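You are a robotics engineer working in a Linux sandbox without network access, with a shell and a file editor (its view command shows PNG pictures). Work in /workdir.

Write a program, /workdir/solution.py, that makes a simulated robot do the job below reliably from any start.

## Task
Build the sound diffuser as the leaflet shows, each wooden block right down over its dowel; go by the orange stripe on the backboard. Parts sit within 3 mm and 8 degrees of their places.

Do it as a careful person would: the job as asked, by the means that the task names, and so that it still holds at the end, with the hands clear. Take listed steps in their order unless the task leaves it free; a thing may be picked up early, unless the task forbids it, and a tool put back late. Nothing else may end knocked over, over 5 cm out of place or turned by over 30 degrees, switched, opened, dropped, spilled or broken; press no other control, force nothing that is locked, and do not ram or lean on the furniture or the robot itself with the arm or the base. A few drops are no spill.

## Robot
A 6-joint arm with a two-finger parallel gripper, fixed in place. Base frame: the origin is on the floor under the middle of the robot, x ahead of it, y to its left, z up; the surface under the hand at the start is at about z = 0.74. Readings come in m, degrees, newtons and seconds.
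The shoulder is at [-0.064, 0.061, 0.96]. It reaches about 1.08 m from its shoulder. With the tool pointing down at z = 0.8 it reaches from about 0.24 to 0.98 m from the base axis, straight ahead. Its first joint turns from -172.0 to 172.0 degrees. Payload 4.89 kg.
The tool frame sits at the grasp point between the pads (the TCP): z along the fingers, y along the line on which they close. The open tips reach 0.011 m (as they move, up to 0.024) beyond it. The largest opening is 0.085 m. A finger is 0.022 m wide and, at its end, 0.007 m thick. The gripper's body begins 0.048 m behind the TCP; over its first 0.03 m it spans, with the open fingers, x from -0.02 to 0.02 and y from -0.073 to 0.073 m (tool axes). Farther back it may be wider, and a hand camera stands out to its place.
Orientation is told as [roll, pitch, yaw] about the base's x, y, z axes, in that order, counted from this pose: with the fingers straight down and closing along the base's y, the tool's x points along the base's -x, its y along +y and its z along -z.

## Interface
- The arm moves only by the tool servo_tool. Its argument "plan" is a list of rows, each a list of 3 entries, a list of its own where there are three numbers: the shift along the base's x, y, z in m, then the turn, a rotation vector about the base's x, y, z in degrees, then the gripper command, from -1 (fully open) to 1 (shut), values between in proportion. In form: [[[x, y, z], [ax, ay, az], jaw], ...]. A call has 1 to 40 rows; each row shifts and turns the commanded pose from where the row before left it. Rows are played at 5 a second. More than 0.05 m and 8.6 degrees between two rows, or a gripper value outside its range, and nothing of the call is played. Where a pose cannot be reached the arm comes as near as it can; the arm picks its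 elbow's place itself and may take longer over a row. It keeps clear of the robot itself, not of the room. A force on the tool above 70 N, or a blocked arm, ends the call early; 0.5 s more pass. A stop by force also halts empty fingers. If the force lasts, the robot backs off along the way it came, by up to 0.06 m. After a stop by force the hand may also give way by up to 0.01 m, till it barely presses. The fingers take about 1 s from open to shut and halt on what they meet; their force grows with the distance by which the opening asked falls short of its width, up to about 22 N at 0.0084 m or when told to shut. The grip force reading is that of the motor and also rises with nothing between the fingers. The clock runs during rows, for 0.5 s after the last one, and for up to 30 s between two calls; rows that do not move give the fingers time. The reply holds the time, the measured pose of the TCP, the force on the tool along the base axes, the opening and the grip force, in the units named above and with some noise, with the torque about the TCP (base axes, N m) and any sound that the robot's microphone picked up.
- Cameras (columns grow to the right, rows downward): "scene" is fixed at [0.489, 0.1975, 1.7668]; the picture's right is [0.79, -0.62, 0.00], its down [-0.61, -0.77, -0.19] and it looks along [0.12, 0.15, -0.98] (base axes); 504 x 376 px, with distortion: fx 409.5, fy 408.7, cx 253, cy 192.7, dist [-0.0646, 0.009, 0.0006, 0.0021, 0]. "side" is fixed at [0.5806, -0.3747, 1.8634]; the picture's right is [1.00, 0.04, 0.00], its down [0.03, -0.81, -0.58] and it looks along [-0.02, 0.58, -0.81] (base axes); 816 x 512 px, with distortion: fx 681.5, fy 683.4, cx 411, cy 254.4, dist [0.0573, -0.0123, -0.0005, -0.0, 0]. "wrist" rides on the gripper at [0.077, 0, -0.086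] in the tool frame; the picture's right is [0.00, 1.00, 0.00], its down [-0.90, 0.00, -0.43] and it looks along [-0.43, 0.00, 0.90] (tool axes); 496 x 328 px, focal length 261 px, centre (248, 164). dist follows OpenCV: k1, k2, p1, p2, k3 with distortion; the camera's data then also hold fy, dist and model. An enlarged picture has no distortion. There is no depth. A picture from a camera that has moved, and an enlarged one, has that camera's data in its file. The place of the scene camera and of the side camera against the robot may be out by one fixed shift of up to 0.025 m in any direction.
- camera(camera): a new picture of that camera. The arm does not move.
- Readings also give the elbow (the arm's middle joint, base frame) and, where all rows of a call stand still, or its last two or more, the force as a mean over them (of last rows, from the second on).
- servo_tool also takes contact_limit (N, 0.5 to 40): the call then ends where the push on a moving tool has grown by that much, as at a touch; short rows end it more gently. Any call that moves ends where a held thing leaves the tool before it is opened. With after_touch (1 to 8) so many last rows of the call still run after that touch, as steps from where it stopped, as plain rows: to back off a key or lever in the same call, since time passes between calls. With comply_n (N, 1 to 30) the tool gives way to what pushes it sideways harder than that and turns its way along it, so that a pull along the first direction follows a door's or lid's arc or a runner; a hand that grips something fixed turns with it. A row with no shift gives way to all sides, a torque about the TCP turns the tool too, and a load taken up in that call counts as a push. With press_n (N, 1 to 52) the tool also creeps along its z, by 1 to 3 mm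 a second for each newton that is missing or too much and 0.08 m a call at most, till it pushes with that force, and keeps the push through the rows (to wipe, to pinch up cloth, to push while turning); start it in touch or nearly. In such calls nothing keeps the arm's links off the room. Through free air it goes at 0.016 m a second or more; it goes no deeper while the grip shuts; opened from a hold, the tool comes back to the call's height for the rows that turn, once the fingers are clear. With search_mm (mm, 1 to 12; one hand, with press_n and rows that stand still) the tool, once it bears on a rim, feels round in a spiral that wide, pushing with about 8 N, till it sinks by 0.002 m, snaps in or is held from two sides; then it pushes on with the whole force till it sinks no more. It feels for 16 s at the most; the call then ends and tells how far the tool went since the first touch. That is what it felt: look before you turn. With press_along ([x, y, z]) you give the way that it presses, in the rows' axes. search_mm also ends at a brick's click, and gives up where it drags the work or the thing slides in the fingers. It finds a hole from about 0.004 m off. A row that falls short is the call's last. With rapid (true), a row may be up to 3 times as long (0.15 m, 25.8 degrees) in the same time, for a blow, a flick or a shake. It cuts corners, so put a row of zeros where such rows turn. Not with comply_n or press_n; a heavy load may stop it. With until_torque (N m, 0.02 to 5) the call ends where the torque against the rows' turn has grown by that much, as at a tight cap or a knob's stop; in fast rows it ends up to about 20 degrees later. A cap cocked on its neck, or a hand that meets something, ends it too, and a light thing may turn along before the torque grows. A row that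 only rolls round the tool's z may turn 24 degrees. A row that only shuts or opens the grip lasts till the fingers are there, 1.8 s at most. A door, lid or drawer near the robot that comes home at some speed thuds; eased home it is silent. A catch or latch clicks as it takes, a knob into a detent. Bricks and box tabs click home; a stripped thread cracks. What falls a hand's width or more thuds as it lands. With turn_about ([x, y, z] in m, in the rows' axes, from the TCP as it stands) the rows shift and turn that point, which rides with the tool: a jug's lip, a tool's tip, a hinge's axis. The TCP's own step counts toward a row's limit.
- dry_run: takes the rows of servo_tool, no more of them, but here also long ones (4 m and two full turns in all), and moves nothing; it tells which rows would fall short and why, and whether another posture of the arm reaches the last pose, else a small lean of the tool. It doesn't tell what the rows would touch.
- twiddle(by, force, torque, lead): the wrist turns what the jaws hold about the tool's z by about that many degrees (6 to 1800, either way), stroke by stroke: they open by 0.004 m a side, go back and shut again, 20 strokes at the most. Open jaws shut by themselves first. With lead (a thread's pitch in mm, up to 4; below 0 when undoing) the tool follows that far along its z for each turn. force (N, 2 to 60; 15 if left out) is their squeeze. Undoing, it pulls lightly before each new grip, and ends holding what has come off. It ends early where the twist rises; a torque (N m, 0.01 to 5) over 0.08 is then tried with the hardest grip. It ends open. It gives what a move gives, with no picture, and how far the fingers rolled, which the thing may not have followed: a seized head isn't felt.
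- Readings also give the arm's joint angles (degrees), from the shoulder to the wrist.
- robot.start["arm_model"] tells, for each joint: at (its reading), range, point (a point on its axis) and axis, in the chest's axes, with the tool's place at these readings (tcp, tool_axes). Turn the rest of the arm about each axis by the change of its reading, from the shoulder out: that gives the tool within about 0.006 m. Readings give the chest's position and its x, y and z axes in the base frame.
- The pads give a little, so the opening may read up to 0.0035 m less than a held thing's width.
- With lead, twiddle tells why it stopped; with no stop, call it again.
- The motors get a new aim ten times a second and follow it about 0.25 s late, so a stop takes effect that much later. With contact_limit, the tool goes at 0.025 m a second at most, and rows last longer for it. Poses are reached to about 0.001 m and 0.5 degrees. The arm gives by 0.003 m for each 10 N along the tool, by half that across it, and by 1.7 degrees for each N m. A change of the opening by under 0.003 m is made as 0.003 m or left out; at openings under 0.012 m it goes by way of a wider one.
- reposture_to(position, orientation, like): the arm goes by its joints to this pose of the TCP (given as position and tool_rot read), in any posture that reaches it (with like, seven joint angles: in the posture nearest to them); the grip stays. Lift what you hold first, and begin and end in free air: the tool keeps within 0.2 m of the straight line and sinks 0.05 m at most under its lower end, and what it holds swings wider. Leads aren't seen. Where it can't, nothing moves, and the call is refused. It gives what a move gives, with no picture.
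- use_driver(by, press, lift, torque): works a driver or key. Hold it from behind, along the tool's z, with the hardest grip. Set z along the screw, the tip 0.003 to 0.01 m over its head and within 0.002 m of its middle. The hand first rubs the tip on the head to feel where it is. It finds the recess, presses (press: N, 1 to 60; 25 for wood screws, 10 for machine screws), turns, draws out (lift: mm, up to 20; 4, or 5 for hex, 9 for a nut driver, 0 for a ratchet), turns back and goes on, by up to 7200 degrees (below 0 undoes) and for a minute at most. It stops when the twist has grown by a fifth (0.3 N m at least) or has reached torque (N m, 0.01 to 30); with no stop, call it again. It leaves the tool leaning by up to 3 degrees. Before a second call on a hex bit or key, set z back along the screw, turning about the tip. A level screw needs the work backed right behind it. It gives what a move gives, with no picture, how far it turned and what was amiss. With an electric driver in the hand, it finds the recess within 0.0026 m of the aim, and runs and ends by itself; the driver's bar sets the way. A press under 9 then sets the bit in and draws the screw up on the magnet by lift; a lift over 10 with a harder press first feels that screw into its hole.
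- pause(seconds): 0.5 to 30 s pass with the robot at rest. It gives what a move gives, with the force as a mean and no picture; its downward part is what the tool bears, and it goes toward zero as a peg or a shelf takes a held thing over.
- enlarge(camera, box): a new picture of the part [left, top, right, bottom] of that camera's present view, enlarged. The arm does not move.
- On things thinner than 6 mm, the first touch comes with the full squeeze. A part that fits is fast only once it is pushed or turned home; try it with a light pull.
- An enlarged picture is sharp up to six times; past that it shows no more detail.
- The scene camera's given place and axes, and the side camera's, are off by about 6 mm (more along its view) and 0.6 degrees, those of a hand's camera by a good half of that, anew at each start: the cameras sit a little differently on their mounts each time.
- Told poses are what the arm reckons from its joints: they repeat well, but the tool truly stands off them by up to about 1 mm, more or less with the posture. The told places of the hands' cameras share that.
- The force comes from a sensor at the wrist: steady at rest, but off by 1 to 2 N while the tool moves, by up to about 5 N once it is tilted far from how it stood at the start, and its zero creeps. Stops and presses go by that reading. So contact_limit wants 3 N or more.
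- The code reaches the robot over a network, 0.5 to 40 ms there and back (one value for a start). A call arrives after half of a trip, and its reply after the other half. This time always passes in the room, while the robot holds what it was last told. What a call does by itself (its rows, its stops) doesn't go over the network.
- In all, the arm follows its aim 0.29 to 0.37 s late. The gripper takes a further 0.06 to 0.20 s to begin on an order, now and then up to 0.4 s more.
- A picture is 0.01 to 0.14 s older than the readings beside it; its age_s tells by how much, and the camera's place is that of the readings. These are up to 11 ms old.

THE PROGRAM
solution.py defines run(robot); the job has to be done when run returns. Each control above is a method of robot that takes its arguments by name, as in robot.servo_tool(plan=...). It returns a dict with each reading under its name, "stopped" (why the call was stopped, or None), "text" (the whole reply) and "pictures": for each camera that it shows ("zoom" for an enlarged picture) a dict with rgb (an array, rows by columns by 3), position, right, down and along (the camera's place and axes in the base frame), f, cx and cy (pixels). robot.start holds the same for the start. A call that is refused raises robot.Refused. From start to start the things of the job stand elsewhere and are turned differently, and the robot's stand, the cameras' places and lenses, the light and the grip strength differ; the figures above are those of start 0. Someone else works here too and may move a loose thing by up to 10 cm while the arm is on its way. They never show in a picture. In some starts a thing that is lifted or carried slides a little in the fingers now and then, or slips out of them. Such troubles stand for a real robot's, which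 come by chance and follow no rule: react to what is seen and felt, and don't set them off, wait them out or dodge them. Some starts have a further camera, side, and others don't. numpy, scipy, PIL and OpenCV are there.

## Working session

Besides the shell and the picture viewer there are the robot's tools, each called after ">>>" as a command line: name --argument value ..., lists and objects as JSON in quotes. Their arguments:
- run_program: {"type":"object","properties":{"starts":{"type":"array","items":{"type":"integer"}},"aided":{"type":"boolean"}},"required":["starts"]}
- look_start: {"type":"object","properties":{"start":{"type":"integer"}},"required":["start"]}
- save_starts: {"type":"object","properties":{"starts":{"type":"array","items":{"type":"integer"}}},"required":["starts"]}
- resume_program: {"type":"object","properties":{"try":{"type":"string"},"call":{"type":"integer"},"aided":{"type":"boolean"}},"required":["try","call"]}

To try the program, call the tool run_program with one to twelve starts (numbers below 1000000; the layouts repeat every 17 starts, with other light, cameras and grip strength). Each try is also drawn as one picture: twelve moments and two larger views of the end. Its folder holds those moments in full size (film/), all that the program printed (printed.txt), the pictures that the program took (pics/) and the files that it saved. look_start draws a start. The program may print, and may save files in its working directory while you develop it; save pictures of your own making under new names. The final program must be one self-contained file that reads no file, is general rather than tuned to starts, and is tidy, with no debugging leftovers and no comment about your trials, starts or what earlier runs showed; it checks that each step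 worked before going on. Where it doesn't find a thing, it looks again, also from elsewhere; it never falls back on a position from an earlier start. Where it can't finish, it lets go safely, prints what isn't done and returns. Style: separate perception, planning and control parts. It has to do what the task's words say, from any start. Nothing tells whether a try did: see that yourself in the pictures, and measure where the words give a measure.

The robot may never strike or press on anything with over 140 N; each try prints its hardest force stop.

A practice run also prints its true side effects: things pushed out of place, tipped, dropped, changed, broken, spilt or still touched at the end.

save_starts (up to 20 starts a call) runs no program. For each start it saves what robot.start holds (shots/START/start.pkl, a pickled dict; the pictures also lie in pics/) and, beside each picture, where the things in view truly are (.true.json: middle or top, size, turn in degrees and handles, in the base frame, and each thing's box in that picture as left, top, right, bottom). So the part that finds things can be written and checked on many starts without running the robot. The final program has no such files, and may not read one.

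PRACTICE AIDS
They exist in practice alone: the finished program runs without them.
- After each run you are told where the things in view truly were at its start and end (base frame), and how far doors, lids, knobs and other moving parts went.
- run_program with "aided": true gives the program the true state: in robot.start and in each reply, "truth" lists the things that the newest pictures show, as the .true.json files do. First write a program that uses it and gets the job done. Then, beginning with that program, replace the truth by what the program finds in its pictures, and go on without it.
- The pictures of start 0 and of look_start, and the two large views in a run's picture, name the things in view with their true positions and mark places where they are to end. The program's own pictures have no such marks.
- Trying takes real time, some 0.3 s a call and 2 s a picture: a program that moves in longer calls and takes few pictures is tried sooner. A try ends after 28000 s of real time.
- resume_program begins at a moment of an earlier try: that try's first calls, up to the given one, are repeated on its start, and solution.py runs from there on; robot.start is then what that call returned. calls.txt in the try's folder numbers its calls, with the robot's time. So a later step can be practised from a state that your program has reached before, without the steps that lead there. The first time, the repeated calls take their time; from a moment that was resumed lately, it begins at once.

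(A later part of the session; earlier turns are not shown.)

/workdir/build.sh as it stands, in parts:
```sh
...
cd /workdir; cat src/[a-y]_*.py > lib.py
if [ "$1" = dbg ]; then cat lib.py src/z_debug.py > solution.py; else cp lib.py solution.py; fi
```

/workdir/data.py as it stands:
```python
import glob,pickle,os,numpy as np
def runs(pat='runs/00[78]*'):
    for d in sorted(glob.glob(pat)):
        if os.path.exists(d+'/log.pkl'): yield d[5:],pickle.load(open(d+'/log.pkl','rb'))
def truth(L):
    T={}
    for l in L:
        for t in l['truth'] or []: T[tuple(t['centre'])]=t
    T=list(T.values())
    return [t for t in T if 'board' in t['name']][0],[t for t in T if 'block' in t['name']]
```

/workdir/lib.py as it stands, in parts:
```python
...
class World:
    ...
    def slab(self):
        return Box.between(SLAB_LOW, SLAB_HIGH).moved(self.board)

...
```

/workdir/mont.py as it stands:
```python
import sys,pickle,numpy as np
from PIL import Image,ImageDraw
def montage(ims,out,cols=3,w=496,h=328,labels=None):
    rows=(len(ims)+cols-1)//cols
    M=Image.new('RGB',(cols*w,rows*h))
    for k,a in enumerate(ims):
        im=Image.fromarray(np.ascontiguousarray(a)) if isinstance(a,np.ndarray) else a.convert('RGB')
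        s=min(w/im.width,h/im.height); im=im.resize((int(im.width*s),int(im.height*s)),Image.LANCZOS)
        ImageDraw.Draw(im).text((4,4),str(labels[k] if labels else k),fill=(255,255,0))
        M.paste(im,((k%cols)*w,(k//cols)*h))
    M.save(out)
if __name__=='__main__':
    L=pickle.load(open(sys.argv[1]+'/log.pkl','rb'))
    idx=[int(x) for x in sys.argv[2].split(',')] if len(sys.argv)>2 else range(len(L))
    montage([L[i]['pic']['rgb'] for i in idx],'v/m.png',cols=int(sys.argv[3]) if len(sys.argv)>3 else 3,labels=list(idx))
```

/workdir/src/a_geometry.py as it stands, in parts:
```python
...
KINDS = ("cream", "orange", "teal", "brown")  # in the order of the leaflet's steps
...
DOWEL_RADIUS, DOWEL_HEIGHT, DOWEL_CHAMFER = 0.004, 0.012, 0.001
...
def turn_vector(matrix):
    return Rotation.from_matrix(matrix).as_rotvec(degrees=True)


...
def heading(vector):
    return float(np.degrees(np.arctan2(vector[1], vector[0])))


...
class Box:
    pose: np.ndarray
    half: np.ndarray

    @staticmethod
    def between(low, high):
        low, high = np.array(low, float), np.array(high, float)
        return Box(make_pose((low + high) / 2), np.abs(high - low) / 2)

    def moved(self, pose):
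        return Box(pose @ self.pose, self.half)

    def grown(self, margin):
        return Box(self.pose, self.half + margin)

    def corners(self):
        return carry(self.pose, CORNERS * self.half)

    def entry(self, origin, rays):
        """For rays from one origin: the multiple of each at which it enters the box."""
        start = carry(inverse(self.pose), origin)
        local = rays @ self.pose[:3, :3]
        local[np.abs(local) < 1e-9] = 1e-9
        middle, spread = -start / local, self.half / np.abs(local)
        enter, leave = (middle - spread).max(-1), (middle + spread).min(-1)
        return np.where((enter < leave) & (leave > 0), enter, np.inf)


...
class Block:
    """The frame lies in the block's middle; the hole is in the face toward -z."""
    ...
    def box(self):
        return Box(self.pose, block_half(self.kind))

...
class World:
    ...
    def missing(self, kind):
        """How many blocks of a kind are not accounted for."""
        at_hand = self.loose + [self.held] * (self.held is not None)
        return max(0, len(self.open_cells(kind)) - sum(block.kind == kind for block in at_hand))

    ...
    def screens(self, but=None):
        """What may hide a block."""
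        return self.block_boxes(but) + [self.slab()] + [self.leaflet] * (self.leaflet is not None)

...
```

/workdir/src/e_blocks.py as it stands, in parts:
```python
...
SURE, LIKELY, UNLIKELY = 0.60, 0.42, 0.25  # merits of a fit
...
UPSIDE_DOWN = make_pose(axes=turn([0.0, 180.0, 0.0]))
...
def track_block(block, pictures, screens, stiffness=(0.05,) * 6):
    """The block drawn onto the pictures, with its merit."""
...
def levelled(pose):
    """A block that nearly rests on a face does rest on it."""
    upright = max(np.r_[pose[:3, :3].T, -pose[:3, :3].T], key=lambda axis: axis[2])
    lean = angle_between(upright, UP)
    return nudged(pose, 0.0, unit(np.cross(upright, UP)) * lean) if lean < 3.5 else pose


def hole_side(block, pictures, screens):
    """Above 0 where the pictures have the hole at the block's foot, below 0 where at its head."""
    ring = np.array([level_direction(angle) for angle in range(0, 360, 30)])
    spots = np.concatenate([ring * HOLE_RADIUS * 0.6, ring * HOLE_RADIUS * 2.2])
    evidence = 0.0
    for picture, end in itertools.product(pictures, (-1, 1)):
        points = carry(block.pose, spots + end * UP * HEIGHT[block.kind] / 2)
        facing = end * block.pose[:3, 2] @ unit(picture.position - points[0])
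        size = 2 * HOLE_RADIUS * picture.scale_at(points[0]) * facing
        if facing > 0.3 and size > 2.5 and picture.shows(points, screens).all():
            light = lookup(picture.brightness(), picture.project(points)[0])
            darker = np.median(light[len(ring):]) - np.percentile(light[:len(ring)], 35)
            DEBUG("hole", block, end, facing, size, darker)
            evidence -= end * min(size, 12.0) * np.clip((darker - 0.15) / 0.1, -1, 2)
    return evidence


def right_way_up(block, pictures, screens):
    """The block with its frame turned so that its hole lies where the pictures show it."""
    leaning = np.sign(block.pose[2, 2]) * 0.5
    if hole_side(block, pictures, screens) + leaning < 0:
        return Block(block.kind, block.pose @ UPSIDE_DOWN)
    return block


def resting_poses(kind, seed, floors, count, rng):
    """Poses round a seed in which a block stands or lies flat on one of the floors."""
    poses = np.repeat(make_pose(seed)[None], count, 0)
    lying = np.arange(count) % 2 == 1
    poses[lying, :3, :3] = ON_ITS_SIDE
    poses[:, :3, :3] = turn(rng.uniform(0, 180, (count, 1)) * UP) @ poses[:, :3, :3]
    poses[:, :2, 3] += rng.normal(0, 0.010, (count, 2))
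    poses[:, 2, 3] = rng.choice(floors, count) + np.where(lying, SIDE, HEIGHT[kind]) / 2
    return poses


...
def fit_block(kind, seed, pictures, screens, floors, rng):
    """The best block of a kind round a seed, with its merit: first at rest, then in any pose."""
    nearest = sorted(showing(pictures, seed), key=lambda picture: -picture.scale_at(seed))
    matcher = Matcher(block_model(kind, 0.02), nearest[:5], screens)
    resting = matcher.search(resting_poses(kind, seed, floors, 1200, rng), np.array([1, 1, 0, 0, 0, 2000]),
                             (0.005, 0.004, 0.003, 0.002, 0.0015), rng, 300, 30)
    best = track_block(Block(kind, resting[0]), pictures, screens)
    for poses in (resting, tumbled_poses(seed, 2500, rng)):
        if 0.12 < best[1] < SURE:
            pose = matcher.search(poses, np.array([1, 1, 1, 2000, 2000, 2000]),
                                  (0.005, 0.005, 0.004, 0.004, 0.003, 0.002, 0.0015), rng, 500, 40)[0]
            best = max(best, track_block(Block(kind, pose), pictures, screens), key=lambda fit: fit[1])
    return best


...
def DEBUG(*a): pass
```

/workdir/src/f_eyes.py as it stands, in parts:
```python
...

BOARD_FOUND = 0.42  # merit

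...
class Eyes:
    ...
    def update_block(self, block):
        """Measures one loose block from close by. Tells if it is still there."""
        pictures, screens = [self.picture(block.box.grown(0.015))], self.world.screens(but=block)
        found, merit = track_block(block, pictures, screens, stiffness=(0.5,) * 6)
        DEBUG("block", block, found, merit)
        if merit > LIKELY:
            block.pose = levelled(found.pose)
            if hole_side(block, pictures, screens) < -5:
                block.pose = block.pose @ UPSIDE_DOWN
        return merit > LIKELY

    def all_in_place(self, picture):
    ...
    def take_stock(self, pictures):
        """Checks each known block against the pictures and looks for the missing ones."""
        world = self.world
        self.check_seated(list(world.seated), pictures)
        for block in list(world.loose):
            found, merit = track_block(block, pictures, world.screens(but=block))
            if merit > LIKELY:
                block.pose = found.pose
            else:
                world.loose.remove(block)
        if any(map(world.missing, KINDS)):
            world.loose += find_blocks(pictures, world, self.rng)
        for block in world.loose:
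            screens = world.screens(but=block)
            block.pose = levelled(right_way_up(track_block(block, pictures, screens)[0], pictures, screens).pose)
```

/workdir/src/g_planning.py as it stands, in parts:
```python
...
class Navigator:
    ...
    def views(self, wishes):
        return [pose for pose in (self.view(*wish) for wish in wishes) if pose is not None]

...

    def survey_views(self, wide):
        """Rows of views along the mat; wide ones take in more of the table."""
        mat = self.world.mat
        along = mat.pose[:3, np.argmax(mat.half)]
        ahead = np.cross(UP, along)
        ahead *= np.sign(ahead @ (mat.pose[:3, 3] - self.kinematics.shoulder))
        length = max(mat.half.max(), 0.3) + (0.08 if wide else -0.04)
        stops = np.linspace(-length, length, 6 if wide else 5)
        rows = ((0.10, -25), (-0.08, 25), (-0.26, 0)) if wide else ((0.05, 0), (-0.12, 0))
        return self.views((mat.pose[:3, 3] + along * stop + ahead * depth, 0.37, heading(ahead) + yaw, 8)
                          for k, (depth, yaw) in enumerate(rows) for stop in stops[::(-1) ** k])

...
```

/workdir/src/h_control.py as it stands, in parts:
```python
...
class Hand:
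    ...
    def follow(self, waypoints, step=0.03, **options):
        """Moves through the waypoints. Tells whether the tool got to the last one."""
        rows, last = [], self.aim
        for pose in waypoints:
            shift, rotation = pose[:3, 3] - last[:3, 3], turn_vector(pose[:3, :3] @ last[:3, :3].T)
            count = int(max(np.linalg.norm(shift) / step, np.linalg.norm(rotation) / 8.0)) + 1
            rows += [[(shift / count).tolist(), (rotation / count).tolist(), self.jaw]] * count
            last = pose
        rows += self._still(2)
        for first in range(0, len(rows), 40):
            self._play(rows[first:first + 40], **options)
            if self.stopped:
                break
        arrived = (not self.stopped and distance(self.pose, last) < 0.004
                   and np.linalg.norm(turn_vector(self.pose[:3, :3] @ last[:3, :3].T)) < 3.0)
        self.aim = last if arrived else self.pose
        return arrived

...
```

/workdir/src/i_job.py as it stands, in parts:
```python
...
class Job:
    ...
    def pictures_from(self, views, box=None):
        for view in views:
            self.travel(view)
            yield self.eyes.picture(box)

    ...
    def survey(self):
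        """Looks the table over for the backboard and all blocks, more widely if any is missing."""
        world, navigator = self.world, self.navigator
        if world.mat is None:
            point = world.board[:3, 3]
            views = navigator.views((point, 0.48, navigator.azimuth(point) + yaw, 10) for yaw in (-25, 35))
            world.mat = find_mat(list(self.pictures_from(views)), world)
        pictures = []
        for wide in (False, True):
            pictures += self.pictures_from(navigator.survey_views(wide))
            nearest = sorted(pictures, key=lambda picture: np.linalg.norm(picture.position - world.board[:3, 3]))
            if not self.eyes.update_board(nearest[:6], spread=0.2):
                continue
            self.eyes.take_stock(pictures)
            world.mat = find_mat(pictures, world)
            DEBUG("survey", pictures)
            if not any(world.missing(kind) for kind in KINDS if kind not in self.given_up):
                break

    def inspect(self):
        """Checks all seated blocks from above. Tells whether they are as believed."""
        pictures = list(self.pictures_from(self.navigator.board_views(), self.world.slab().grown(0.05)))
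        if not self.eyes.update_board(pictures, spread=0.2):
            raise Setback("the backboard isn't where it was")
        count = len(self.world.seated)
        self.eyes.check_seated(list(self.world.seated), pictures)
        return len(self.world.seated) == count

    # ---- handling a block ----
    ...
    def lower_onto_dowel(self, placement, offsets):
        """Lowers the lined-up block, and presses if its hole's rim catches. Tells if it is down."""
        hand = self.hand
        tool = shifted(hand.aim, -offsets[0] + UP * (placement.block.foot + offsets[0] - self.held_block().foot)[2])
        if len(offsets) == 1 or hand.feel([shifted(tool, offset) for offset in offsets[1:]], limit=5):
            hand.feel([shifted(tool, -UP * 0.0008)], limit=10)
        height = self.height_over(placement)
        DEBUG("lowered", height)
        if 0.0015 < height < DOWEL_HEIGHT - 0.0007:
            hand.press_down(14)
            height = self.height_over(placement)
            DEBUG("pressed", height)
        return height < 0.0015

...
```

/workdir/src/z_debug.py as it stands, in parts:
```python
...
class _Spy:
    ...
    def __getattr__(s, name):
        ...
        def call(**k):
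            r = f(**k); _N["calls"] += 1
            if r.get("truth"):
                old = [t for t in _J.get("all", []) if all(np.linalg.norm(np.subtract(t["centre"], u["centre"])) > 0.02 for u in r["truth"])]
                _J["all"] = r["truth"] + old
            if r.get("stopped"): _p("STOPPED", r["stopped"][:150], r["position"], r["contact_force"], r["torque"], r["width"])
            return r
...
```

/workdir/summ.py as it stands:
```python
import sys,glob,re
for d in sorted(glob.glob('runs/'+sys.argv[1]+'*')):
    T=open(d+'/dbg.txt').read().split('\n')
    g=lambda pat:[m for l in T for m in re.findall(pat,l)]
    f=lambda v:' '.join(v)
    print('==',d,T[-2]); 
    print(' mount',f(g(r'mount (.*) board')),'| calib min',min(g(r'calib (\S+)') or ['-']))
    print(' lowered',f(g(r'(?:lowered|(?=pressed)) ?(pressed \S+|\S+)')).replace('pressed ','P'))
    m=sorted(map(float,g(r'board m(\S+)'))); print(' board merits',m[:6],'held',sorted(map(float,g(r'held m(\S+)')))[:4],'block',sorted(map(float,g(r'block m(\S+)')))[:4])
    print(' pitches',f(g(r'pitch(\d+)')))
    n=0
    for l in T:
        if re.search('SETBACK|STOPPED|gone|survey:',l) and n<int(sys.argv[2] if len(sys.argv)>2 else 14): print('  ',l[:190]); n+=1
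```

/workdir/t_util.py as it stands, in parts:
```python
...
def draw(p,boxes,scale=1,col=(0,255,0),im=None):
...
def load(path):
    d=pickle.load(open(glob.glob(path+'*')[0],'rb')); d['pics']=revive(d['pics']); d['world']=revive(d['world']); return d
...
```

```bash
cd /workdir && python3 - <<'E'
s=open('src/f_eyes.py').read()
s=s.replace("BOARD_FOUND = 0.42","BOARD_FOUND = 0.47")
s=s.replace('''            if hole_side(block, pictures, screens) < -5:
                block.pose = block.pose @ UPSIDE_DOWN
        return merit > LIKELY
''','''            self.find_hole(block, pictures)
        return merit > LIKELY

    def find_hole(self, block, pictures):
        """Turns a block's frame so that its foot is the end with the hole, if the pictures tell."""
        evidence = hole_side(block, pictures, self.world.screens(but=block))
        if abs(evidence) > 5:
            block.hole_known = True
            if evidence < 0:
                block.pose = block.pose @ UPSIDE_DOWN
''')
s=s.replace('''            screens = world.screens(but=block)
            block.pose = levelled(right_way_up(track_block(block, pictures, screens)[0], pictures, screens).pose)
''','''            block.pose = levelled(track_block(block, pictures, world.screens(but=block))[0].pose)
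            self.find_hole(block, pictures)
''')
open('src/f_eyes.py','w').write(s)
s=open('src/e_blocks.py').read()
a=s.index("def right_way_up"); b=s.index("def resting_poses")
s=s[:a]+s[b:]
s=s.replace("np.clip((darker - 0.15) / 0.1, -1, 2)","np.clip((darker - 0.22) / 0.12, -1, 3)")
s=s.replace('''            best = max(best, track_block(Block(kind, pose), pictures, screens), key=lambda fit: fit[1])
    return best
''','''            pose = pose if pose[2, 2] > 0 else pose @ UPSIDE_DOWN
            best = max(best, track_block(Block(kind, pose), pictures, screens), key=lambda fit: fit[1])
    return best
''',1)
open('src/e_blocks.py','w').write(s)
s=open('src/a_geometry.py').read()
s=s.replace('''    pose: np.ndarray

    def moved(self, pose):
        return Block(self.kind, pose @ self.pose)''','''    pose: np.ndarray
    hole_known: bool = False

    def moved(self, pose):
        return Block(self.kind, pose @ self.pose, self.hole_known)''')
open('src/a_geometry.py','w').write(s)
s=open('src/g_planning.py').read()
s=s.replace('''    def survey_views(''','''    def end_views(self, block):
        """Slanting views of either end of a block that lies on its side."""
        along = heading(block.pose[:3, 2])
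        return self.views((block.centre, 0.28, along + end + yaw, pitch, roll)
                          for yaw, pitch, roll in ((0, -25, 0), (90, 10, 35), (-90, 10, -35)) for end in (0, 180))

    def survey_views(''')
open('src/g_planning.py','w').write(s)
s=open('src/i_job.py').read()
s=s.replace('''            if not any(world.missing(kind) for kind in KINDS if kind not in self.given_up):
                break
''','''            if not any(world.missing(kind) for kind in KINDS if kind not in self.given_up):
                break
        for block in world.loose:
            self.look_for_hole(block)

    def look_for_hole(self, block):
        if block.tilt > 45 and not block.hole_known:
            for picture in self.pictures_from(self.navigator.end_views(block), block.box.grown(0.015)):
                self.eyes.find_hole(block, [picture])
                if block.hole_known:
                    return
''')
s=s.replace("if 0.0015 < height < DOWEL_HEIGHT - 0.0007:","if 0.0022 < height < DOWEL_HEIGHT + 0.0003:").replace("return height < 0.0015","return height < 0.0022")
open('src/i_job.py','w').write(s)
s=open('src/h_control.py').read()
s=s.replace('''        self.aim = last if arrived else self.pose
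''','''        if not arrived and not self.stopped: DEBUG("short", (self.pose - last)[:3, 3] * 1000, turn_vector(self.pose[:3, :3] @ last[:3, :3].T), options, _J["text"][:400])
        self.aim = last if arrived else self.pose
''')
open('src/h_control.py','w').write(s)
s=open('src/z_debug.py').read()
s=s.replace('''_N["calls"] += 1
''','''_N["calls"] += 1; _J["text"] = r.get("text")
''').replace('r["stopped"][:150]','r["stopped"].replace("the force on the tool changed by as much as was asked; the commanded pose now lies on the row\'s line, as far along as the tool got", "contact")[:150]')
open('src/z_debug.py','w').write(s)
E
sed -i "s/'SETBACK|STOPPED|gone|survey:'/'SETBACK|STOPPED|gone|survey:|short|plan none'/" summ.py
./build.sh dbg
```

```text
(no output)
```

>>> run_program --starts '[13,1,2,4,5,7]' --aided true

```text
start 13: the program ran to its end; ended at 809 s after 481 calls; force stops 0; side effects: none; picture: runs/011_start13/film.png
truly, at the start (base frame, m): diffuser backboard middle [0.729, 0.446, 0.766], turned -45.0 degrees; diffuser block middle [0.568, 0.472, 0.763], turned 30.0 degrees; diffuser block middle [0.762, 0.198, 0.759], turned -129.0 degrees; diffuser block middle [0.828, 0.161, 0.763], turned -92.0 degrees; diffuser block middle [0.432, 0.552, 0.776], turned 43.0 degrees; diffuser block middle [0.506, 0.533, 0.763], turned 137.0 degrees; diffuser block middle [0.788, 0.299, 0.776], turned 121.0 degrees; diffuser block middle [0.629, 0.559, 0.776], turned -47.0 degrees; diffuser block middle [0.867, 0.252, 0.776], turned -151.0 degrees; diffuser block middle [0.936, 0.192, 0.788], turned 63.0 degrees; diffuser block middle [0.496, 0.647, 0.788], turned 15.0 degrees; diffuser block middle [0.574, 0.614, 0.788],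 turned -47.0 degrees; diffuser block middle [0.839, 0.371, 0.788], turned -166.0 degrees; diffuser block middle [0.938, 0.315, 0.801], turned 160.0 degrees; diffuser block middle [1.015, 0.3, 0.801], turned -46.0 degrees; diffuser block middle [0.583, 0.733, 0.801], turned -43.0 degrees
truly, at the end (base frame, m): diffuser backboard middle [0.729, 0.446, 0.766], turned -45.0 degrees; diffuser block middle [0.704, 0.505, 0.781], turned -45.0 degrees; diffuser block middle [0.788, 0.477, 0.781], turned 45.0 degrees; diffuser block middle [0.676, 0.421, 0.781], turned 45.0 degrees; diffuser block middle [0.647, 0.45, 0.794], turned 45.0 degrees; diffuser block middle [0.732, 0.365, 0.781], turned -45.0 degrees; diffuser block middle [0.817, 0.449, 0.794], turned 45.0 degrees; diffuser block middle [0.732, 0.42, 0.794], turned -135.0 degrees; diffuser block middle [0.732, 0.477, 0.794], turned -135.0 degrees; diffuser block middle [0.732, 0.535, 0.806], turned 135.0 degrees; diffuser block middle [0.789, 0.421, 0.806], turned -45.0 degrees; diffuser block middle [0.704, 0.393, 0.806], turned -135.0 degrees; diffuser block middle [0.704, 0.449, 0.806], turned 135.0 degrees; diffuser block middle [0.761, 0.392, 0.819], turned -135.0 degrees; diffuser block middle [0.676, 0.477, 0.819], turned 46.0 degrees; diffuser block middle [0.761, 0.506, 0.819], turned -45.0 degrees
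Done: all blocks are down on their dowels as the leaflet shows.

start 1: the program ran to its end; ended at 1415 s after 695 calls; force stops 0; side effects: none; picture: runs/011_start1/film.png
truly, at the start (base frame, m): diffuser backboard middle [0.667, 0.354, 0.766], turned 136.0 degrees; diffuser block middle [0.393, 0.361, 0.76], turned 170.0 degrees; diffuser block middle [0.699, 0.097, 0.763], turned -102.0 degrees; diffuser block middle [0.774, 0.025, 0.763], turned 53.0 degrees; diffuser block middle [0.349, 0.499, 0.776], turned -42.0 degrees; diffuser block middle [0.404, 0.444, 0.763], turned -38.0 degrees; diffuser block middle [0.634, 0.141, 0.776], turned 165.0 degrees; diffuser block middle [0.524, 0.471, 0.776], turned 101.0 degrees; diffuser block middle [0.819, 0.193, 0.776], turned 142.0 degrees; diffuser block middle [0.846, 0.13, 0.788], turned -54.0 degrees; diffuser block middle [0.413, 0.563, 0.788], turned -51.0 degrees; diffuser block middle [0.453, 0.492, 0.788], turned -65.0 degrees; diffuser block middle [0.732, 0.227, 0.788], turned 21.0 degrees; diffuser block middle [0.854, 0.249, 0.801], turned -43.0 degrees; diffuser block middle [0.935, 0.192, 0.801], turned 95.0 degrees; diffuser block middle [0.446, 0.627, 0.801], turned 174.0 degrees
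truly, at the end (base frame, m): diffuser backboard middle [0.667, 0.354, 0.766], turned 136.0 degrees; diffuser block middle [0.663, 0.436, 0.781], turned 136.0 degrees; diffuser block middle [0.721, 0.381, 0.781], turned -44.0 degrees; diffuser block middle [0.783, 0.457, 0.759], turned 134.0 degrees; diffuser block middle [0.665, 0.323, 0.794], turned 136.0 degrees; diffuser block middle [0.694, 0.295, 0.781], turned 136.0 degrees; diffuser block middle [0.664, 0.38, 0.794], turned 46.0 degrees; diffuser block middle [0.749, 0.353, 0.794], turned -44.0 degrees; diffuser block middle [0.579, 0.35, 0.794], turned 136.0 degrees; diffuser block middle [0.666, 0.266, 0.806], turned -134.0 degrees; diffuser block middle [0.692, 0.352, 0.806], turned -44.0 degrees; diffuser block middle [0.692, 0.408, 0.806], turned -134.0 degrees; diffuser block middle [0.608, 0.379, 0.806], turned 46.0 degrees; diffuser block middle [0.636, 0.35, 0.819], turned -44.0 degrees; diffuser block middle [0.637, 0.293, 0.819], turned 46.0 degrees; diffuser block middle [0.722, 0.324, 0.819], turned 46.0 degrees
Looking again, since the move ended early: stopped in row 16: the held thing left the tool; the commanded pose is now the measured one.
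Looking again, since a block isn't where it was.
Looking again, since a block isn't where it was.
Looking again, since a block isn't where it was.
Looking again, since the move ended early: stopped in row 8: the held thing left the tool; the commanded pose is now the measured one.
Looking again, since the move ended early: stopped in row 10: the held thing left the tool; the commanded pose is now the measured one.
Not done: these blocks aren't on their dowels: 1 cream.

start 2: the program ran to its end; ended at 965 s after 521 calls; force stops 0; side effects: none; picture: runs/011_start2/film.png
truly, at the start (base frame, m): diffuser backboard middle [0.658, 0.517, 0.766], turned -45.0 degrees; diffuser block middle [0.528, 0.573, 0.763], turned -49.0 degrees; diffuser block middle [0.721, 0.29, 0.763], turned 15.0 degrees; diffuser block middle [0.824, 0.262, 0.763], turned 66.0 degrees; diffuser block middle [0.375, 0.618, 0.776], turned -84.0 degrees; diffuser block middle [0.415, 0.557, 0.761], turned 78.0 degrees; diffuser block middle [0.664, 0.325, 0.776], turned -72.0 degrees; diffuser block middle [0.569, 0.655, 0.776], turned -102.0 degrees; diffuser block middle [0.826, 0.362, 0.776], turned -49.0 degrees; diffuser block middle [0.881, 0.307, 0.788], turned -54.0 degrees; diffuser block middle [0.435, 0.691, 0.788], turned 128.0 degrees; diffuser block middle [0.517, 0.704, 0.788], turned -145.0 degrees; diffuser block middle [0.785, 0.434, 0.788], turned 67.0 degrees; diffuser block middle [0.907, 0.434, 0.801], turned 89.0 degrees; diffuser block middle [0.945, 0.371, 0.801], turned -46.0 degrees; diffuser block middle [0.495, 0.817, 0.801], turned 2.0 degrees
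truly, at the end (base frame, m): diffuser backboard middle [0.659, 0.517, 0.766], turned -45.0 degrees; diffuser block middle [0.605, 0.492, 0.781], turned -45.0 degrees; diffuser block middle [0.633, 0.577, 0.781], turned -45.0 degrees; diffuser block middle [0.718, 0.549, 0.781], turned 45.0 degrees; diffuser block middle [0.577, 0.52, 0.794], turned -135.0 degrees; diffuser block middle [0.662, 0.435, 0.781], turned -45.0 degrees; diffuser block middle [0.661, 0.549, 0.794], turned -135.0 degrees; diffuser block middle [0.661, 0.492, 0.794], turned 135.0 degrees; diffuser block middle [0.746, 0.521, 0.794], turned -134.0 degrees; diffuser block middle [0.662, 0.605, 0.806], turned -45.0 degrees; diffuser block middle [0.634, 0.463, 0.806], turned 135.0 degrees; diffuser block middle [0.633, 0.521, 0.806], turned 45.0 degrees; diffuser block middle [0.719, 0.492, 0.806], turned -135.0 degrees; diffuser block middle [0.69, 0.463, 0.819], turned -135.0 degrees; diffuser block middle [0.605, 0.549, 0.819], turned -135.0 degrees; diffuser block middle [0.69, 0.52, 0.819], turned 45.0 degrees
Looking again, since the block isn't where it was.
Done: all blocks are down on their dowels as the leaflet shows.

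start 4: the program ran to its end; ended at 958 s after 577 calls; force stops 0; side effects: none; picture: runs/011_start4/film.png
truly, at the start (base frame, m): diffuser backboard middle [0.591, 0.512, 0.766], turned -45.0 degrees; diffuser block middle [0.382, 0.515, 0.76], turned -141.0 degrees; diffuser block middle [0.656, 0.258, 0.763], turned -126.0 degrees; diffuser block middle [0.751, 0.238, 0.763], turned -43.0 degrees; diffuser block middle [0.318, 0.705, 0.776], turned -87.0 degrees; diffuser block middle [0.369, 0.586, 0.763], turned -44.0 degrees; diffuser block middle [0.657, 0.344, 0.776], turned -161.0 degrees; diffuser block middle [0.514, 0.651, 0.776], turned 5.0 degrees; diffuser block middle [0.759, 0.357, 0.776], turned -49.0 degrees; diffuser block middle [0.814, 0.302, 0.788], turned -54.0 degrees; diffuser block middle [0.381, 0.734, 0.788], turned -51.0 degrees; diffuser block middle [0.437, 0.679, 0.788], turned -47.0 degrees; diffuser block middle [0.728, 0.45, 0.788], turned 144.0 degrees; diffuser block middle [0.802, 0.402, 0.801], turned 113.0 degrees; diffuser block middle [0.877, 0.356, 0.801], turned -36.0 degrees; diffuser block middle [0.437, 0.804, 0.801], turned 143.0 degrees
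truly, at the end (base frame, m): diffuser backboard middle [0.592, 0.512, 0.766], turned -45.0 degrees; diffuser block middle [0.538, 0.486, 0.781], turned 135.0 degrees; diffuser block middle [0.651, 0.543, 0.781], turned 135.0 degrees; diffuser block middle [0.594, 0.43, 0.781], turned 135.0 degrees; diffuser block middle [0.595, 0.487, 0.794], turned -45.0 degrees; diffuser block middle [0.566, 0.572, 0.781], turned -135.0 degrees; diffuser block middle [0.679, 0.515, 0.794], turned -135.0 degrees; diffuser block middle [0.594, 0.543, 0.794], turned 45.0 degrees; diffuser block middle [0.51, 0.515, 0.794], turned 135.0 degrees; diffuser block middle [0.566, 0.458, 0.806], turned -45.0 degrees; diffuser block middle [0.651, 0.487, 0.806], turned -45.0 degrees; diffuser block middle [0.566, 0.515, 0.806], turned -45.0 degrees; diffuser block middle [0.594, 0.599, 0.806], turned 45.0 degrees; diffuser block middle [0.622, 0.571, 0.819], turned 45.0 degrees; diffuser block middle [0.623, 0.458, 0.819], turned 45.0 degrees; diffuser block middle [0.538, 0.543, 0.819], turned 135.0 degrees
Looking again, since the block isn't where it was.
Done: all blocks are down on their dowels as the leaflet shows.

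start 5: the program ran to its end; ended at 1195 s after 804 calls; force stops 0; side effects: none; picture: runs/011_start5/film.png
truly, at the start (base frame, m): diffuser backboard middle [0.597, 0.456, 0.766], turned -135.0 degrees; diffuser block middle [0.404, 0.482, 0.763], turned -155.0 degrees; diffuser block middle [0.701, 0.211, 0.763], turned -132.0 degrees; diffuser block middle [0.681, 0.14, 0.759], turned 145.0 degrees; diffuser block middle [0.314, 0.605, 0.776], turned -42.0 degrees; diffuser block middle [0.31, 0.514, 0.76], turned 164.0 degrees; diffuser block middle [0.648, 0.251, 0.776], turned 167.0 degrees; diffuser block middle [0.468, 0.545, 0.776], turned -93.0 degrees; diffuser block middle [0.724, 0.268, 0.776], turned -51.0 degrees; diffuser block middle [0.823, 0.224, 0.788], turned -8.0 degrees; diffuser block middle [0.377, 0.669, 0.788], turned -51.0 degrees; diffuser block middle [0.433, 0.614, 0.788], turned -47.0 degrees; diffuser block middle [0.727, 0.35, 0.788], turned 121.0 degrees; diffuser block middle [0.819, 0.355, 0.801], turned -43.0 degrees; diffuser block middle [0.874, 0.3, 0.801], turned -46.0 degrees; diffuser block middle [0.454, 0.74, 0.801], turned 91.0 degrees
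truly, at the end (base frame, m): diffuser backboard middle [0.596, 0.455, 0.766], turned -134.0 degrees; diffuser block middle [0.654, 0.481, 0.781], turned 46.0 degrees; diffuser block middle [0.513, 0.45, 0.781], turned -134.0 degrees; diffuser block middle [0.628, 0.396, 0.781], turned 46.0 degrees; diffuser block middle [0.57, 0.451, 0.794], turned -44.0 degrees; diffuser block middle [0.569, 0.508, 0.781], turned 46.0 degrees; diffuser block middle [0.628, 0.452, 0.794], turned 136.0 degrees; diffuser block middle [0.597, 0.537, 0.794], turned 46.0 degrees; diffuser block middle [0.601, 0.367, 0.794], turned 136.0 degrees; diffuser block middle [0.598, 0.48, 0.806], turned -134.0 degrees; diffuser block middle [0.683, 0.453, 0.806], turned -44.0 degrees; diffuser block middle [0.571, 0.395, 0.806], turned 136.0 degrees; diffuser block middle [0.541, 0.479, 0.806], turned 136.0 degrees; diffuser block middle [0.599, 0.424, 0.819], turned -44.0 degrees; diffuser block middle [0.542, 0.422, 0.819], turned -134.0 degrees; diffuser block middle [0.626, 0.508, 0.819], turned 46.0 degrees
Looking again, since the block doesn't go over its dowel.
Looking again, since the block doesn't go over its dowel.
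Looking again, since the block doesn't go over its dowel.
Done: all blocks are down on their dowels as the leaflet shows.

start 7: the program ran to its end; ended at 901 s after 527 calls; force stops 0; side effects: none; picture: runs/011_start7/film.png
truly, at the start (base frame, m): diffuser backboard middle [0.693, 0.482, 0.766], turned -45.0 degrees; diffuser block middle [0.51, 0.516, 0.763], turned 114.0 degrees; diffuser block middle [0.814, 0.314, 0.763], turned 15.0 degrees; diffuser block middle [0.834, 0.221, 0.763], turned -147.0 degrees; diffuser block middle [0.452, 0.644, 0.776], turned -127.0 degrees; diffuser block middle [0.488, 0.601, 0.763], turned -47.0 degrees; diffuser block middle [0.705, 0.212, 0.759], turned 66.0 degrees; diffuser block middle [0.597, 0.607, 0.776], turned -4.0 degrees; diffuser block middle [0.892, 0.343, 0.776], turned 130.0 degrees; diffuser block middle [0.92, 0.247, 0.788], turned 172.0 degrees; diffuser block middle [0.512, 0.718, 0.788], turned 114.0 degrees; diffuser block middle [0.539, 0.649, 0.788], turned -47.0 degrees; diffuser block middle [0.821, 0.423, 0.788], turned 133.0 degrees; diffuser block middle [0.925, 0.391, 0.801], turned -43.0 degrees; diffuser block middle [0.972, 0.307, 0.801], turned -138.0 degrees; diffuser block middle [0.547, 0.768, 0.801], turned -43.0 degrees
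truly, at the end (base frame, m): diffuser backboard middle [0.694, 0.482, 0.766], turned -45.0 degrees; diffuser block middle [0.668, 0.541, 0.781], turned 135.0 degrees; diffuser block middle [0.697, 0.4, 0.781], turned -45.0 degrees; diffuser block middle [0.753, 0.513, 0.781], turned 45.0 degrees; diffuser block middle [0.696, 0.457, 0.794], turned 135.0 degrees; diffuser block middle [0.64, 0.457, 0.781], turned -45.0 degrees; diffuser block middle [0.611, 0.485, 0.794], turned 135.0 degrees; diffuser block middle [0.696, 0.514, 0.794], turned -135.0 degrees; diffuser block middle [0.781, 0.485, 0.794], turned 135.0 degrees; diffuser block middle [0.697, 0.57, 0.806], turned -135.0 degrees; diffuser block middle [0.668, 0.428, 0.806], turned 45.0 degrees; diffuser block middle [0.668, 0.485, 0.806], turned -44.0 degrees; diffuser block middle [0.753, 0.457, 0.806], turned 45.0 degrees; diffuser block middle [0.639, 0.513, 0.819], turned -135.0 degrees; diffuser block middle [0.725, 0.429, 0.819], turned -135.0 degrees; diffuser block middle [0.724, 0.485, 0.819], turned -45.0 degrees
Done: all blocks are down on their dowels as the leaflet shows.
```

```bash
cd /workdir
rm -rf runs/011*/pics; python3 summ.py 011 30 | cut -c1-210
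```

```text
== runs/011_start1 [695] END cpu147
 mount [-1.55  3.78 -2.27] [-0.01  0.19  0.03] | calib min 0.75
 lowered 1.2 1.1 1.2 1.2 0.8 0.7 0.9 0.8 1.4 1.0 0.9 0.8 0.3 0.9 0.1
 board merits [0.63, 0.65, 0.65, 0.67, 0.67, 0.69] held [0.58, 0.58, 0.58, 0.59] block [0.77, 0.79, 0.91, 0.93]
 pitches 0 0 0 15 75 75 75 0 0 0 0 15 0 0 0 0 0 0 0 8 8
   [49] survey: missing [0, 0, 0, 0] mat [326. 698.  11.] 45 cpu10
   [59] STOPPED stopped in row 16: the held thing left the tool; the commanded pose is now the measured one [0.7189, 0.3814, 0.917] [0.1, -0.5, 0.1] [0.1, -0.01, -0.01] 0.0196
   [59] SETBACK the move ended early: stopped in row 16: the held thing left the tool; the commanded pose is now the measured one
   [80] survey: missing [0, 0, 0, 0] mat [326. 698.  11.] 45 cpu22
   [162] gone cream [1.   0.03 0.85] (0.2384235857571546, 0.9999999999551911) err[  60.7  -163.02   52.87] tilt0
   [162] SETBACK a block isn't where it was
   [183] survey: missing [0, 0, 0, 0] mat [330. 698.  11.] 45 cpu36
   [186] gone cream [1.   0.03 0.85] (0.11434698674197247, 0.9999999999658229) err[  61.07 -163.36   52.22] tilt0
   [186] SETBACK a block isn't where it was
   [207] survey: missing [0, 0, 0, 0] mat [330. 698.  11.] 45 cpu42
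   [210] gone cream [1.   0.03 0.85] (0.07546768315139908, 0.9999999999551973) err[  63.   -163.74   49.68] tilt0
   [210] SETBACK a block isn't where it was
   [231] survey: missing [1, 0, 0, 0] mat [330. 698.  11.] 45 cpu54
   [267] survey: missing [1, 0, 0, 0] mat [326. 698.  11.] 45 cpu78
   [287] survey: missing [1, 0, 0, 0] mat [330. 698.  11.] 45 cpu88
   [290] short [-1.56  2.23  3.04] [ 0.47 -0.38 -0.26] {} time: 637.6
   [324] survey: missing [1, 0, 0, 0] mat [326. 698.  11.] 45 cpu110
   [383] STOPPED stopped in row 8: the held thing left the tool; the commanded pose is now the measured one [0.3495, 0.4988, 0.9044] [0.3, -0.8, -0.5] [0.14, 0.0, -0.01] 0.0
   [383] SETBACK the move ended early: stopped in row 8: the held thing left the tool; the commanded pose is now the measured one
   [405] survey: missing [0, 0, 0, 0] mat [330. 698.  11.] 45 cpu126
   [643] STOPPED stopped in row 10: the held thing left the tool; the commanded pose is now the measured one [0.9338, 0.1902, 0.9777] [-0.1, -0.5, -0.3] [0.1, -0.06, -0.01] 0.0
   [643] SETBACK the move ended early: stopped in row 10: the held thing left the tool; the commanded pose is now the measured one
   [664] survey: missing [0, 0, 0, 0] mat [330. 698.  11.] 45 cpu144
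== runs/011_start13 [481] END cpu39
 mount [-2.17  1.73 -2.22] [0.26 0.08 0.27] | calib min 0.77
 lowered 0.9 1.2 0.9 1.2 0.8 1.0 0.9 0.4 1.3 1.2 1.3 0.5 0.7 0.8 0.7 1.7
 board merits [0.5, 0.59, 0.6, 0.6, 0.63, 0.67] held [0.64, 0.71, 0.75, 0.78] block [0.72, 0.89, 0.89, 0.92]
 pitches 0 0 0 0 0 0 0 8 0 0 0 8 0 8 23 38
   [49] survey: missing [0, 0, 0, 0] mat [326. 698.  11.] 45 cpu10
== runs/011_start2 [521] END cpu51
 mount [-2.15 -1.06 -4.25] [-0.26 -0.25  0.19] | calib min 0.76
 lowered 1.0 1.2 1.3 1.2 2.0 1.5 1.4 1.2 1.1 3.0 P3.5 1.1 0.8 1.5 1.1 0.1 0.4 0.4
 board merits [0.63, 0.65, 0.67, 0.68, 0.69, 0.7] held [0.72, 0.77, 0.79, 0.81] block [0.02, 0.78, 0.86, 0.9]
 pitches 0 0 0 0 0 0 0 0 0 0 0 0 0 0 15 15 23 23
   [20] short [ 2.85 -2.83 -0.2 ] [ 0.05  0.19 -0.21] {} time: 44.6
   [50] survey: missing [0, 0, 0, 0] mat [326. 698.  11.] 45 cpu12
   [55] SETBACK the block isn't where it was
   [77] survey: missing [0, 0, 0, 0] mat [326. 702.  11.] 45 cpu18
   [146] plan none
   [161] STOPPED stopped in row 13: contact [0.4688, 0.5588, 0.8326] [0.3, -0.2, 0.4] [0.05, 0.0, -0.02] 0.0384
   [329] short [ 0.  -0.5 -7.7] [-0.14  0.14 -0.1 ] {} time: 644.6
== runs/011_start4 [577] END cpu49
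 mount [0.26 1.66 0.83] [ 0.02 -0.01 -0.01] | calib min 0.81
 lowered 1.1 1.3 10.3 P10.3 1.1 0.9 1.7 1.1 1.4 1.3 0.9 1.0 1.3 1.0 1.0 0.7 0.3 1.1
 board merits [0.58, 0.59, 0.6, 0.61, 0.62, 0.63] held [0.72, 0.73, 0.73, 0.76] block [0.01, 0.81, 0.89, 0.9]
 pitches 0 0 0 0 0 0 0 0 38 0 0 0 0 0 0 8 8 8
   [49] survey: missing [0, 0, 0, 0] mat [326. 698.  11.] 45 cpu10
   [77] SETBACK the block isn't where it was
   [99] survey: missing [0, 0, 0, 0] mat [326. 702.  11.] 45 cpu18
   [154] STOPPED stopped in row 7: contact [0.5948, 0.431, 0.8137] [-0.4, 0.0, 1.0] [-0.04, -0.07, -0.01] 0.0384
   [158] short [ 0.   -0.1  -6.79] [0.07 0.07 0.  ] {} time: 295.7
   [300] STOPPED stopped in row 12: contact [0.7096, 0.3539, 0.8049] [0.4, 0.2, 0.3] [0.01, 0.02, -0.08] 0.0384
== runs/011_start5 [804] END cpu68
 mount [ 4.07  2.74 -7.64] [-0.29 -0.14  0.37] | calib min 0.76
 lowered 0.9 1.3 1.0 5.6 P5.4 5.5 P5.4 5.1 P5.1 5.2 P5.2 4.7 P4.6 5.1 P5.1 5.0 P4.8 4.8 P4.8 5.0 P4.8 4.8 P4.7 4.5 P4.5 4.6 P4.6 4.6 P4.4 4.5 P4.4 4.6 P4.3 4.2 P4.1 3.9 P3.9 4.0 P4.0 1.8 0.9 1.0 1.0 0.5 0.5 0.8
 board merits [0.6, 0.62, 0.63, 0.63, 0.64, 0.64] held [0.65, 0.76, 0.78, 0.78] block [0.87, 0.89, 0.9, 0.91]
 pitches 0 0 0 23 0 0 0 0 0 0 0 0 0 0 0 0 0
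   [49] survey: missing [0, 0, 0, 0] mat [330. 694.  11.] 45 cpu10
   [149] STOPPED stopped in row 10: contact [0.5245, 0.4623, 0.8021] [-0.2, 0.5, 2.2] [0.04, -0.21, 0.06] 0.0384
   [153] short [-0.1  -0.3  -4.51] [-0.06 -0.06 -0.15] {} time: 272.4
   [160] STOPPED stopped in row 10: contact [0.5245, 0.462, 0.8018] [-0.8, 0.0, 2.1] [0.1, -0.24, 0.05] 0.0384
   [164] short [-0.7  -0.6  -5.38] [-0.29  0.41 -0.05] {} time: 281.5
   [178] STOPPED stopped in row 11: contact [0.5239, 0.4611, 0.8019] [-0.4, -0.3, 2.2] [0.14, -0.19, 0.01] 0.0384
   [182] short [-0.1   0.2  -4.64] [-0.  -0.  -0.1] {} time: 294.7
   [196] STOPPED stopped in row 10: contact [0.5238, 0.4608, 0.8019] [1.4, 1.7, 2.0] [0.15, -0.25, 0.03] 0.0384
   [200] short [-0.9  -0.7  -5.07] [-0.14  0.14 -0.5 ] {} time: 307.8
   [207] STOPPED stopped in row 11: contact [0.5231, 0.4592, 0.8018] [-0.4, 0.1, 1.5] [0.08, -0.15, 0.02] 0.0384
   [211] short [-0.2   0.1  -4.67] [-0.07  0.07 -0.1 ] {} time: 317.2
   [221] STOPPED stopped in row 10: contact [0.5233, 0.4598, 0.8019] [-0.6, 0.5, 2.3] [0.1, -0.25, 0.05] 0.0384
   [224] SETBACK the block doesn't go over its dowel
   [225] short [-0.2  -0.1  -5.17] [0. 0. 0.] {} time: 329.2
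   [246] survey: missing [0, 0, 0, 0] mat [326. 694.  11.] 45 cpu27
   [257] STOPPED stopped in row 10: contact [0.5228, 0.4595, 0.8018] [-0.1, 0.4, 2.0] [0.11, -0.18, 0.02] 0.0384
   [261] short [ 0.   -0.1  -4.71] [0.12 0.12 0.  ] {} time: 390.9
   [268] STOPPED stopped in row 11: contact [0.5226, 0.4593, 0.8017] [-0.5, 0.4, 1.8] [0.07, -0.2, 0.05] 0.0384
   [272] short [-0.1  -0.1  -4.85] [ 0.  -0.  -0.1] {} time: 400.4
   [279] STOPPED stopped in row 9: contact [0.5231, 0.4592, 0.8018] [-0.7, -0.2, 2.1] [0.19, -0.24, 0.01] 0.0384
   [283] short [-0.5  -0.4  -5.28] [-0.14  0.14  0.  ] {} time: 409.5
   [297] STOPPED stopped in row 11: contact [0.5219, 0.4591, 0.8015] [0.1, -0.3, 2.5] [0.15, -0.15, 0.0] 0.0384
   [301] short [ 0.    0.1  -4.82] [ 0.   0.  -0.1] {} time: 423.0
   [305] STOPPED stopped in row 10: contact [0.5226, 0.4583, 0.8017] [-0.5, 0.2, 1.9] [0.07, -0.18, 0.04] 0.0384
   [309] short [-0.1  0.  -4.2] [-0.07  0.07 -0.  ] {} time: 430.9
   [319] STOPPED stopped in row 10: contact [0.5224, 0.4585, 0.8015] [-0.8, 0.1, 2.1] [0.11, -0.24, 0.04] 0.0384
   [322] SETBACK the block doesn't go over its dowel
   [323] short [-0.2   0.1  -4.54] [0. 0. 0.] {} time: 442.8
   [344] survey: missing [0, 0, 0, 0] mat [326. 694.  11.] 45 cpu35
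   [362] STOPPED stopped in row 11: contact [0.522, 0.459, 0.8014] [-0.4, 0.3, 1.8] [0.07, -0.2, 0.05] 0.0384
== runs/011_start7 [527] END cpu54
 mount [-4.17  0.5   8.05] [-0.18 -0.03  0.23] | calib min 0.75
 lowered 1.0 1.3 1.2 0.8 0.9 1.4 1.0 0.8 1.0 0.9 0.6 0.6 1.1 1.1 0.8 0.9
 board merits [0.5, 0.61, 0.61, 0.61, 0.62, 0.62] held [0.76, 0.77, 0.79, 0.8] block [0.92, 0.93, 0.93, 0.93]
 pitches 0 0 0 0 0 0 0 8 38 0 0 0 8 8 15 23 23
   [49] survey: missing [0, 0, 0, 0] mat [326. 702.  11.] 45 cpu18
   [132] plan none
   [147] STOPPED stopped in row 12: contact [0.7596, 0.3042, 0.8073] [0.0, 0.9, -0.2] [-0.12, -0.02, 0.02] 0.0384
```

```bash
cd /workdir && grep -E "^\[80\] seed" runs/011_start1/dbg.txt | cut -c1-75 | head -16; cat > t8.py <<'E'
from t_util import *
ims=[]
d=load('runs/011_start1/d03'); 
for i in (1,2,7): ims.append(d['pics'][i].rgb.astype(np.uint8))
d=load('runs/011_start5/d02'); w=d['world']
for i in (-2,-1): ims.append(draw(d['pics'][i],[w.slab()]+w.dowel_boxes() if 0 else [w.slab(),w.held.box.moved(d['tool'])]))
print(w.held.pose, w.seated, d['tool'], [ (b.kind,b.centre) for b in w.loose if np.linalg.norm(b.centre-d['tool'][:3,3])<.15])
ims.append(np.array(__import__('PIL.Image').Image.open(sorted(glob.glob('runs/011_start5/film/*'))[3]).convert('RGB')))
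montage(ims,'v/m.png')
E
python3 t8.py; sed -n '/^\[1[45][0-9]\]/p' runs/011_start5/dbg.txt | cut -c1-130 | head -16
```

```text
[80] seed cream [784.56 463.09 767.98] v0.63 m0.66 tilt22 err[0.59 0.42 0.0
[80] seed cream [784.56 439.09 784.98] v0.44 m0.66 tilt22 err[0.59 0.41 0.0
[80] seed cream [1104.56   15.09  753.98] v0.41 m0.39 tilt42 err[ 165.79 -1
[80] seed cream [1072.56   15.09  784.98] v0.40 m0.31 tilt64 err[ 159.37 -1
[80] seed cream [1024.56   15.09  829.98] v0.39 m0.36 tilt51 err[  76.02 -1
[80] seed cream [992.56  15.09 859.98] v0.39 m0.46 tilt60 err[  59.74 -163.
[80] seed cream [800.56 447.09 753.98] v0.37 m0.66 tilt22 err[0.59 0.4  0.0
[80] seed cream [400.56 647.09 767.98] v0.36 m0.37 tilt26 err[-51.69  15.49
[80] seed cream [1072.56   39.09  804.98] v0.32 m0.38 tilt57 err[ 112.08 -1
[80] seed cream [1024.56   55.09  859.98] v0.31 m0.45 tilt58 err[  86.39 -1
[80] seed cream [1016.56    7.09  753.98] v0.32 m0.40 tilt42 err[  96.94 -1
[80] seed cream [768.56 455.09 804.98] v0.30 m0.66 tilt22 err[0.6  0.4  0.0
[80] seed cream [416.56 663.09 753.98] v0.30 m0.38 tilt11 err[-51.89  12.84
[80] seed cream [1224.56  159.09  753.98] v0.30 m0.27 tilt76 err[300.61 -50
[80] seed cream [1184.56  167.09  784.98] v0.30 m0.24 tilt49 err[237.58   9
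[[-0.87  0.    0.49  0.  ]
 [ 0.    1.    0.    0.  ]
 [-0.49  0.   -0.87  0.02]
 [ 0.    0.    0.    1.  ]] {(0, 2): 'cream', (1, 0): 'cream', (2, 3): 'cream'} [[-0.61 -0.72 -0.35  0.52]
 [-0.62  0.7  -0.36  0.46]
 [ 0.5   0.   -0.87  0.8 ]
 [ 0.    0.    0.    1.  ]] [('orange', array([0.47, 0.55, 0.78]))]
[141] board m0.68 moved [ 0.19 -0.64] -0.11
[142] held m0.87 [ 2.21  0.05 18.64] [  0.03 -30.18  -0.05] change [ 0.73 -0.09 -2.22]
[144] held m0.92 [ 2.34 -0.02 18.75] [  0.04 -29.93  -0.11] change [ 0.12 -0.08  0.11]
[145] board m0.86 moved [0.32 0.13] 0.15
[145] lineup [-0.37 -1.16 -0.43] max 1.37
[147] held m0.94 [ 2.2   0.09 18.65] [  0.05 -29.91  -0.09] change [-0.14  0.11 -0.1 ]
[148] board m0.85 moved [0.03 0.12] -0.06
[148] lineup [ 0.29  0.08 -0.41] max 0.33
[149] STOPPED stopped in row 10: contact [0.5245, 0.4623, 0.8021] [-0.2, 0.5, 2.2] [0.04, -0.21, 0.06] 0.0384
[150] held m0.95 [ 2.12 -0.2  18.6 ] [  0.01 -30.34  -0.14] change [-0.08 -0.29 -0.04]
[150] lowered 5.6 [-0.2  0.5  2.2]
[152] held m0.95 [ 1.91 -0.17 18.73] [  0.   -30.26  -0.11] change [-0.21  0.03  0.12]
[152] pressed 5.4 [-2.2 -2.9 14.6]
[153] short [-0.1  -0.3  -4.51] [-0.06 -0.06 -0.15] {} time: 272.4
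[155] held m0.95 [ 1.97  0.07 18.76] [  0.03 -29.65  -0.06] change [0.06 0.25 0.03]
[156] board m0.86 moved [-0.04  0.04] 0.06
```

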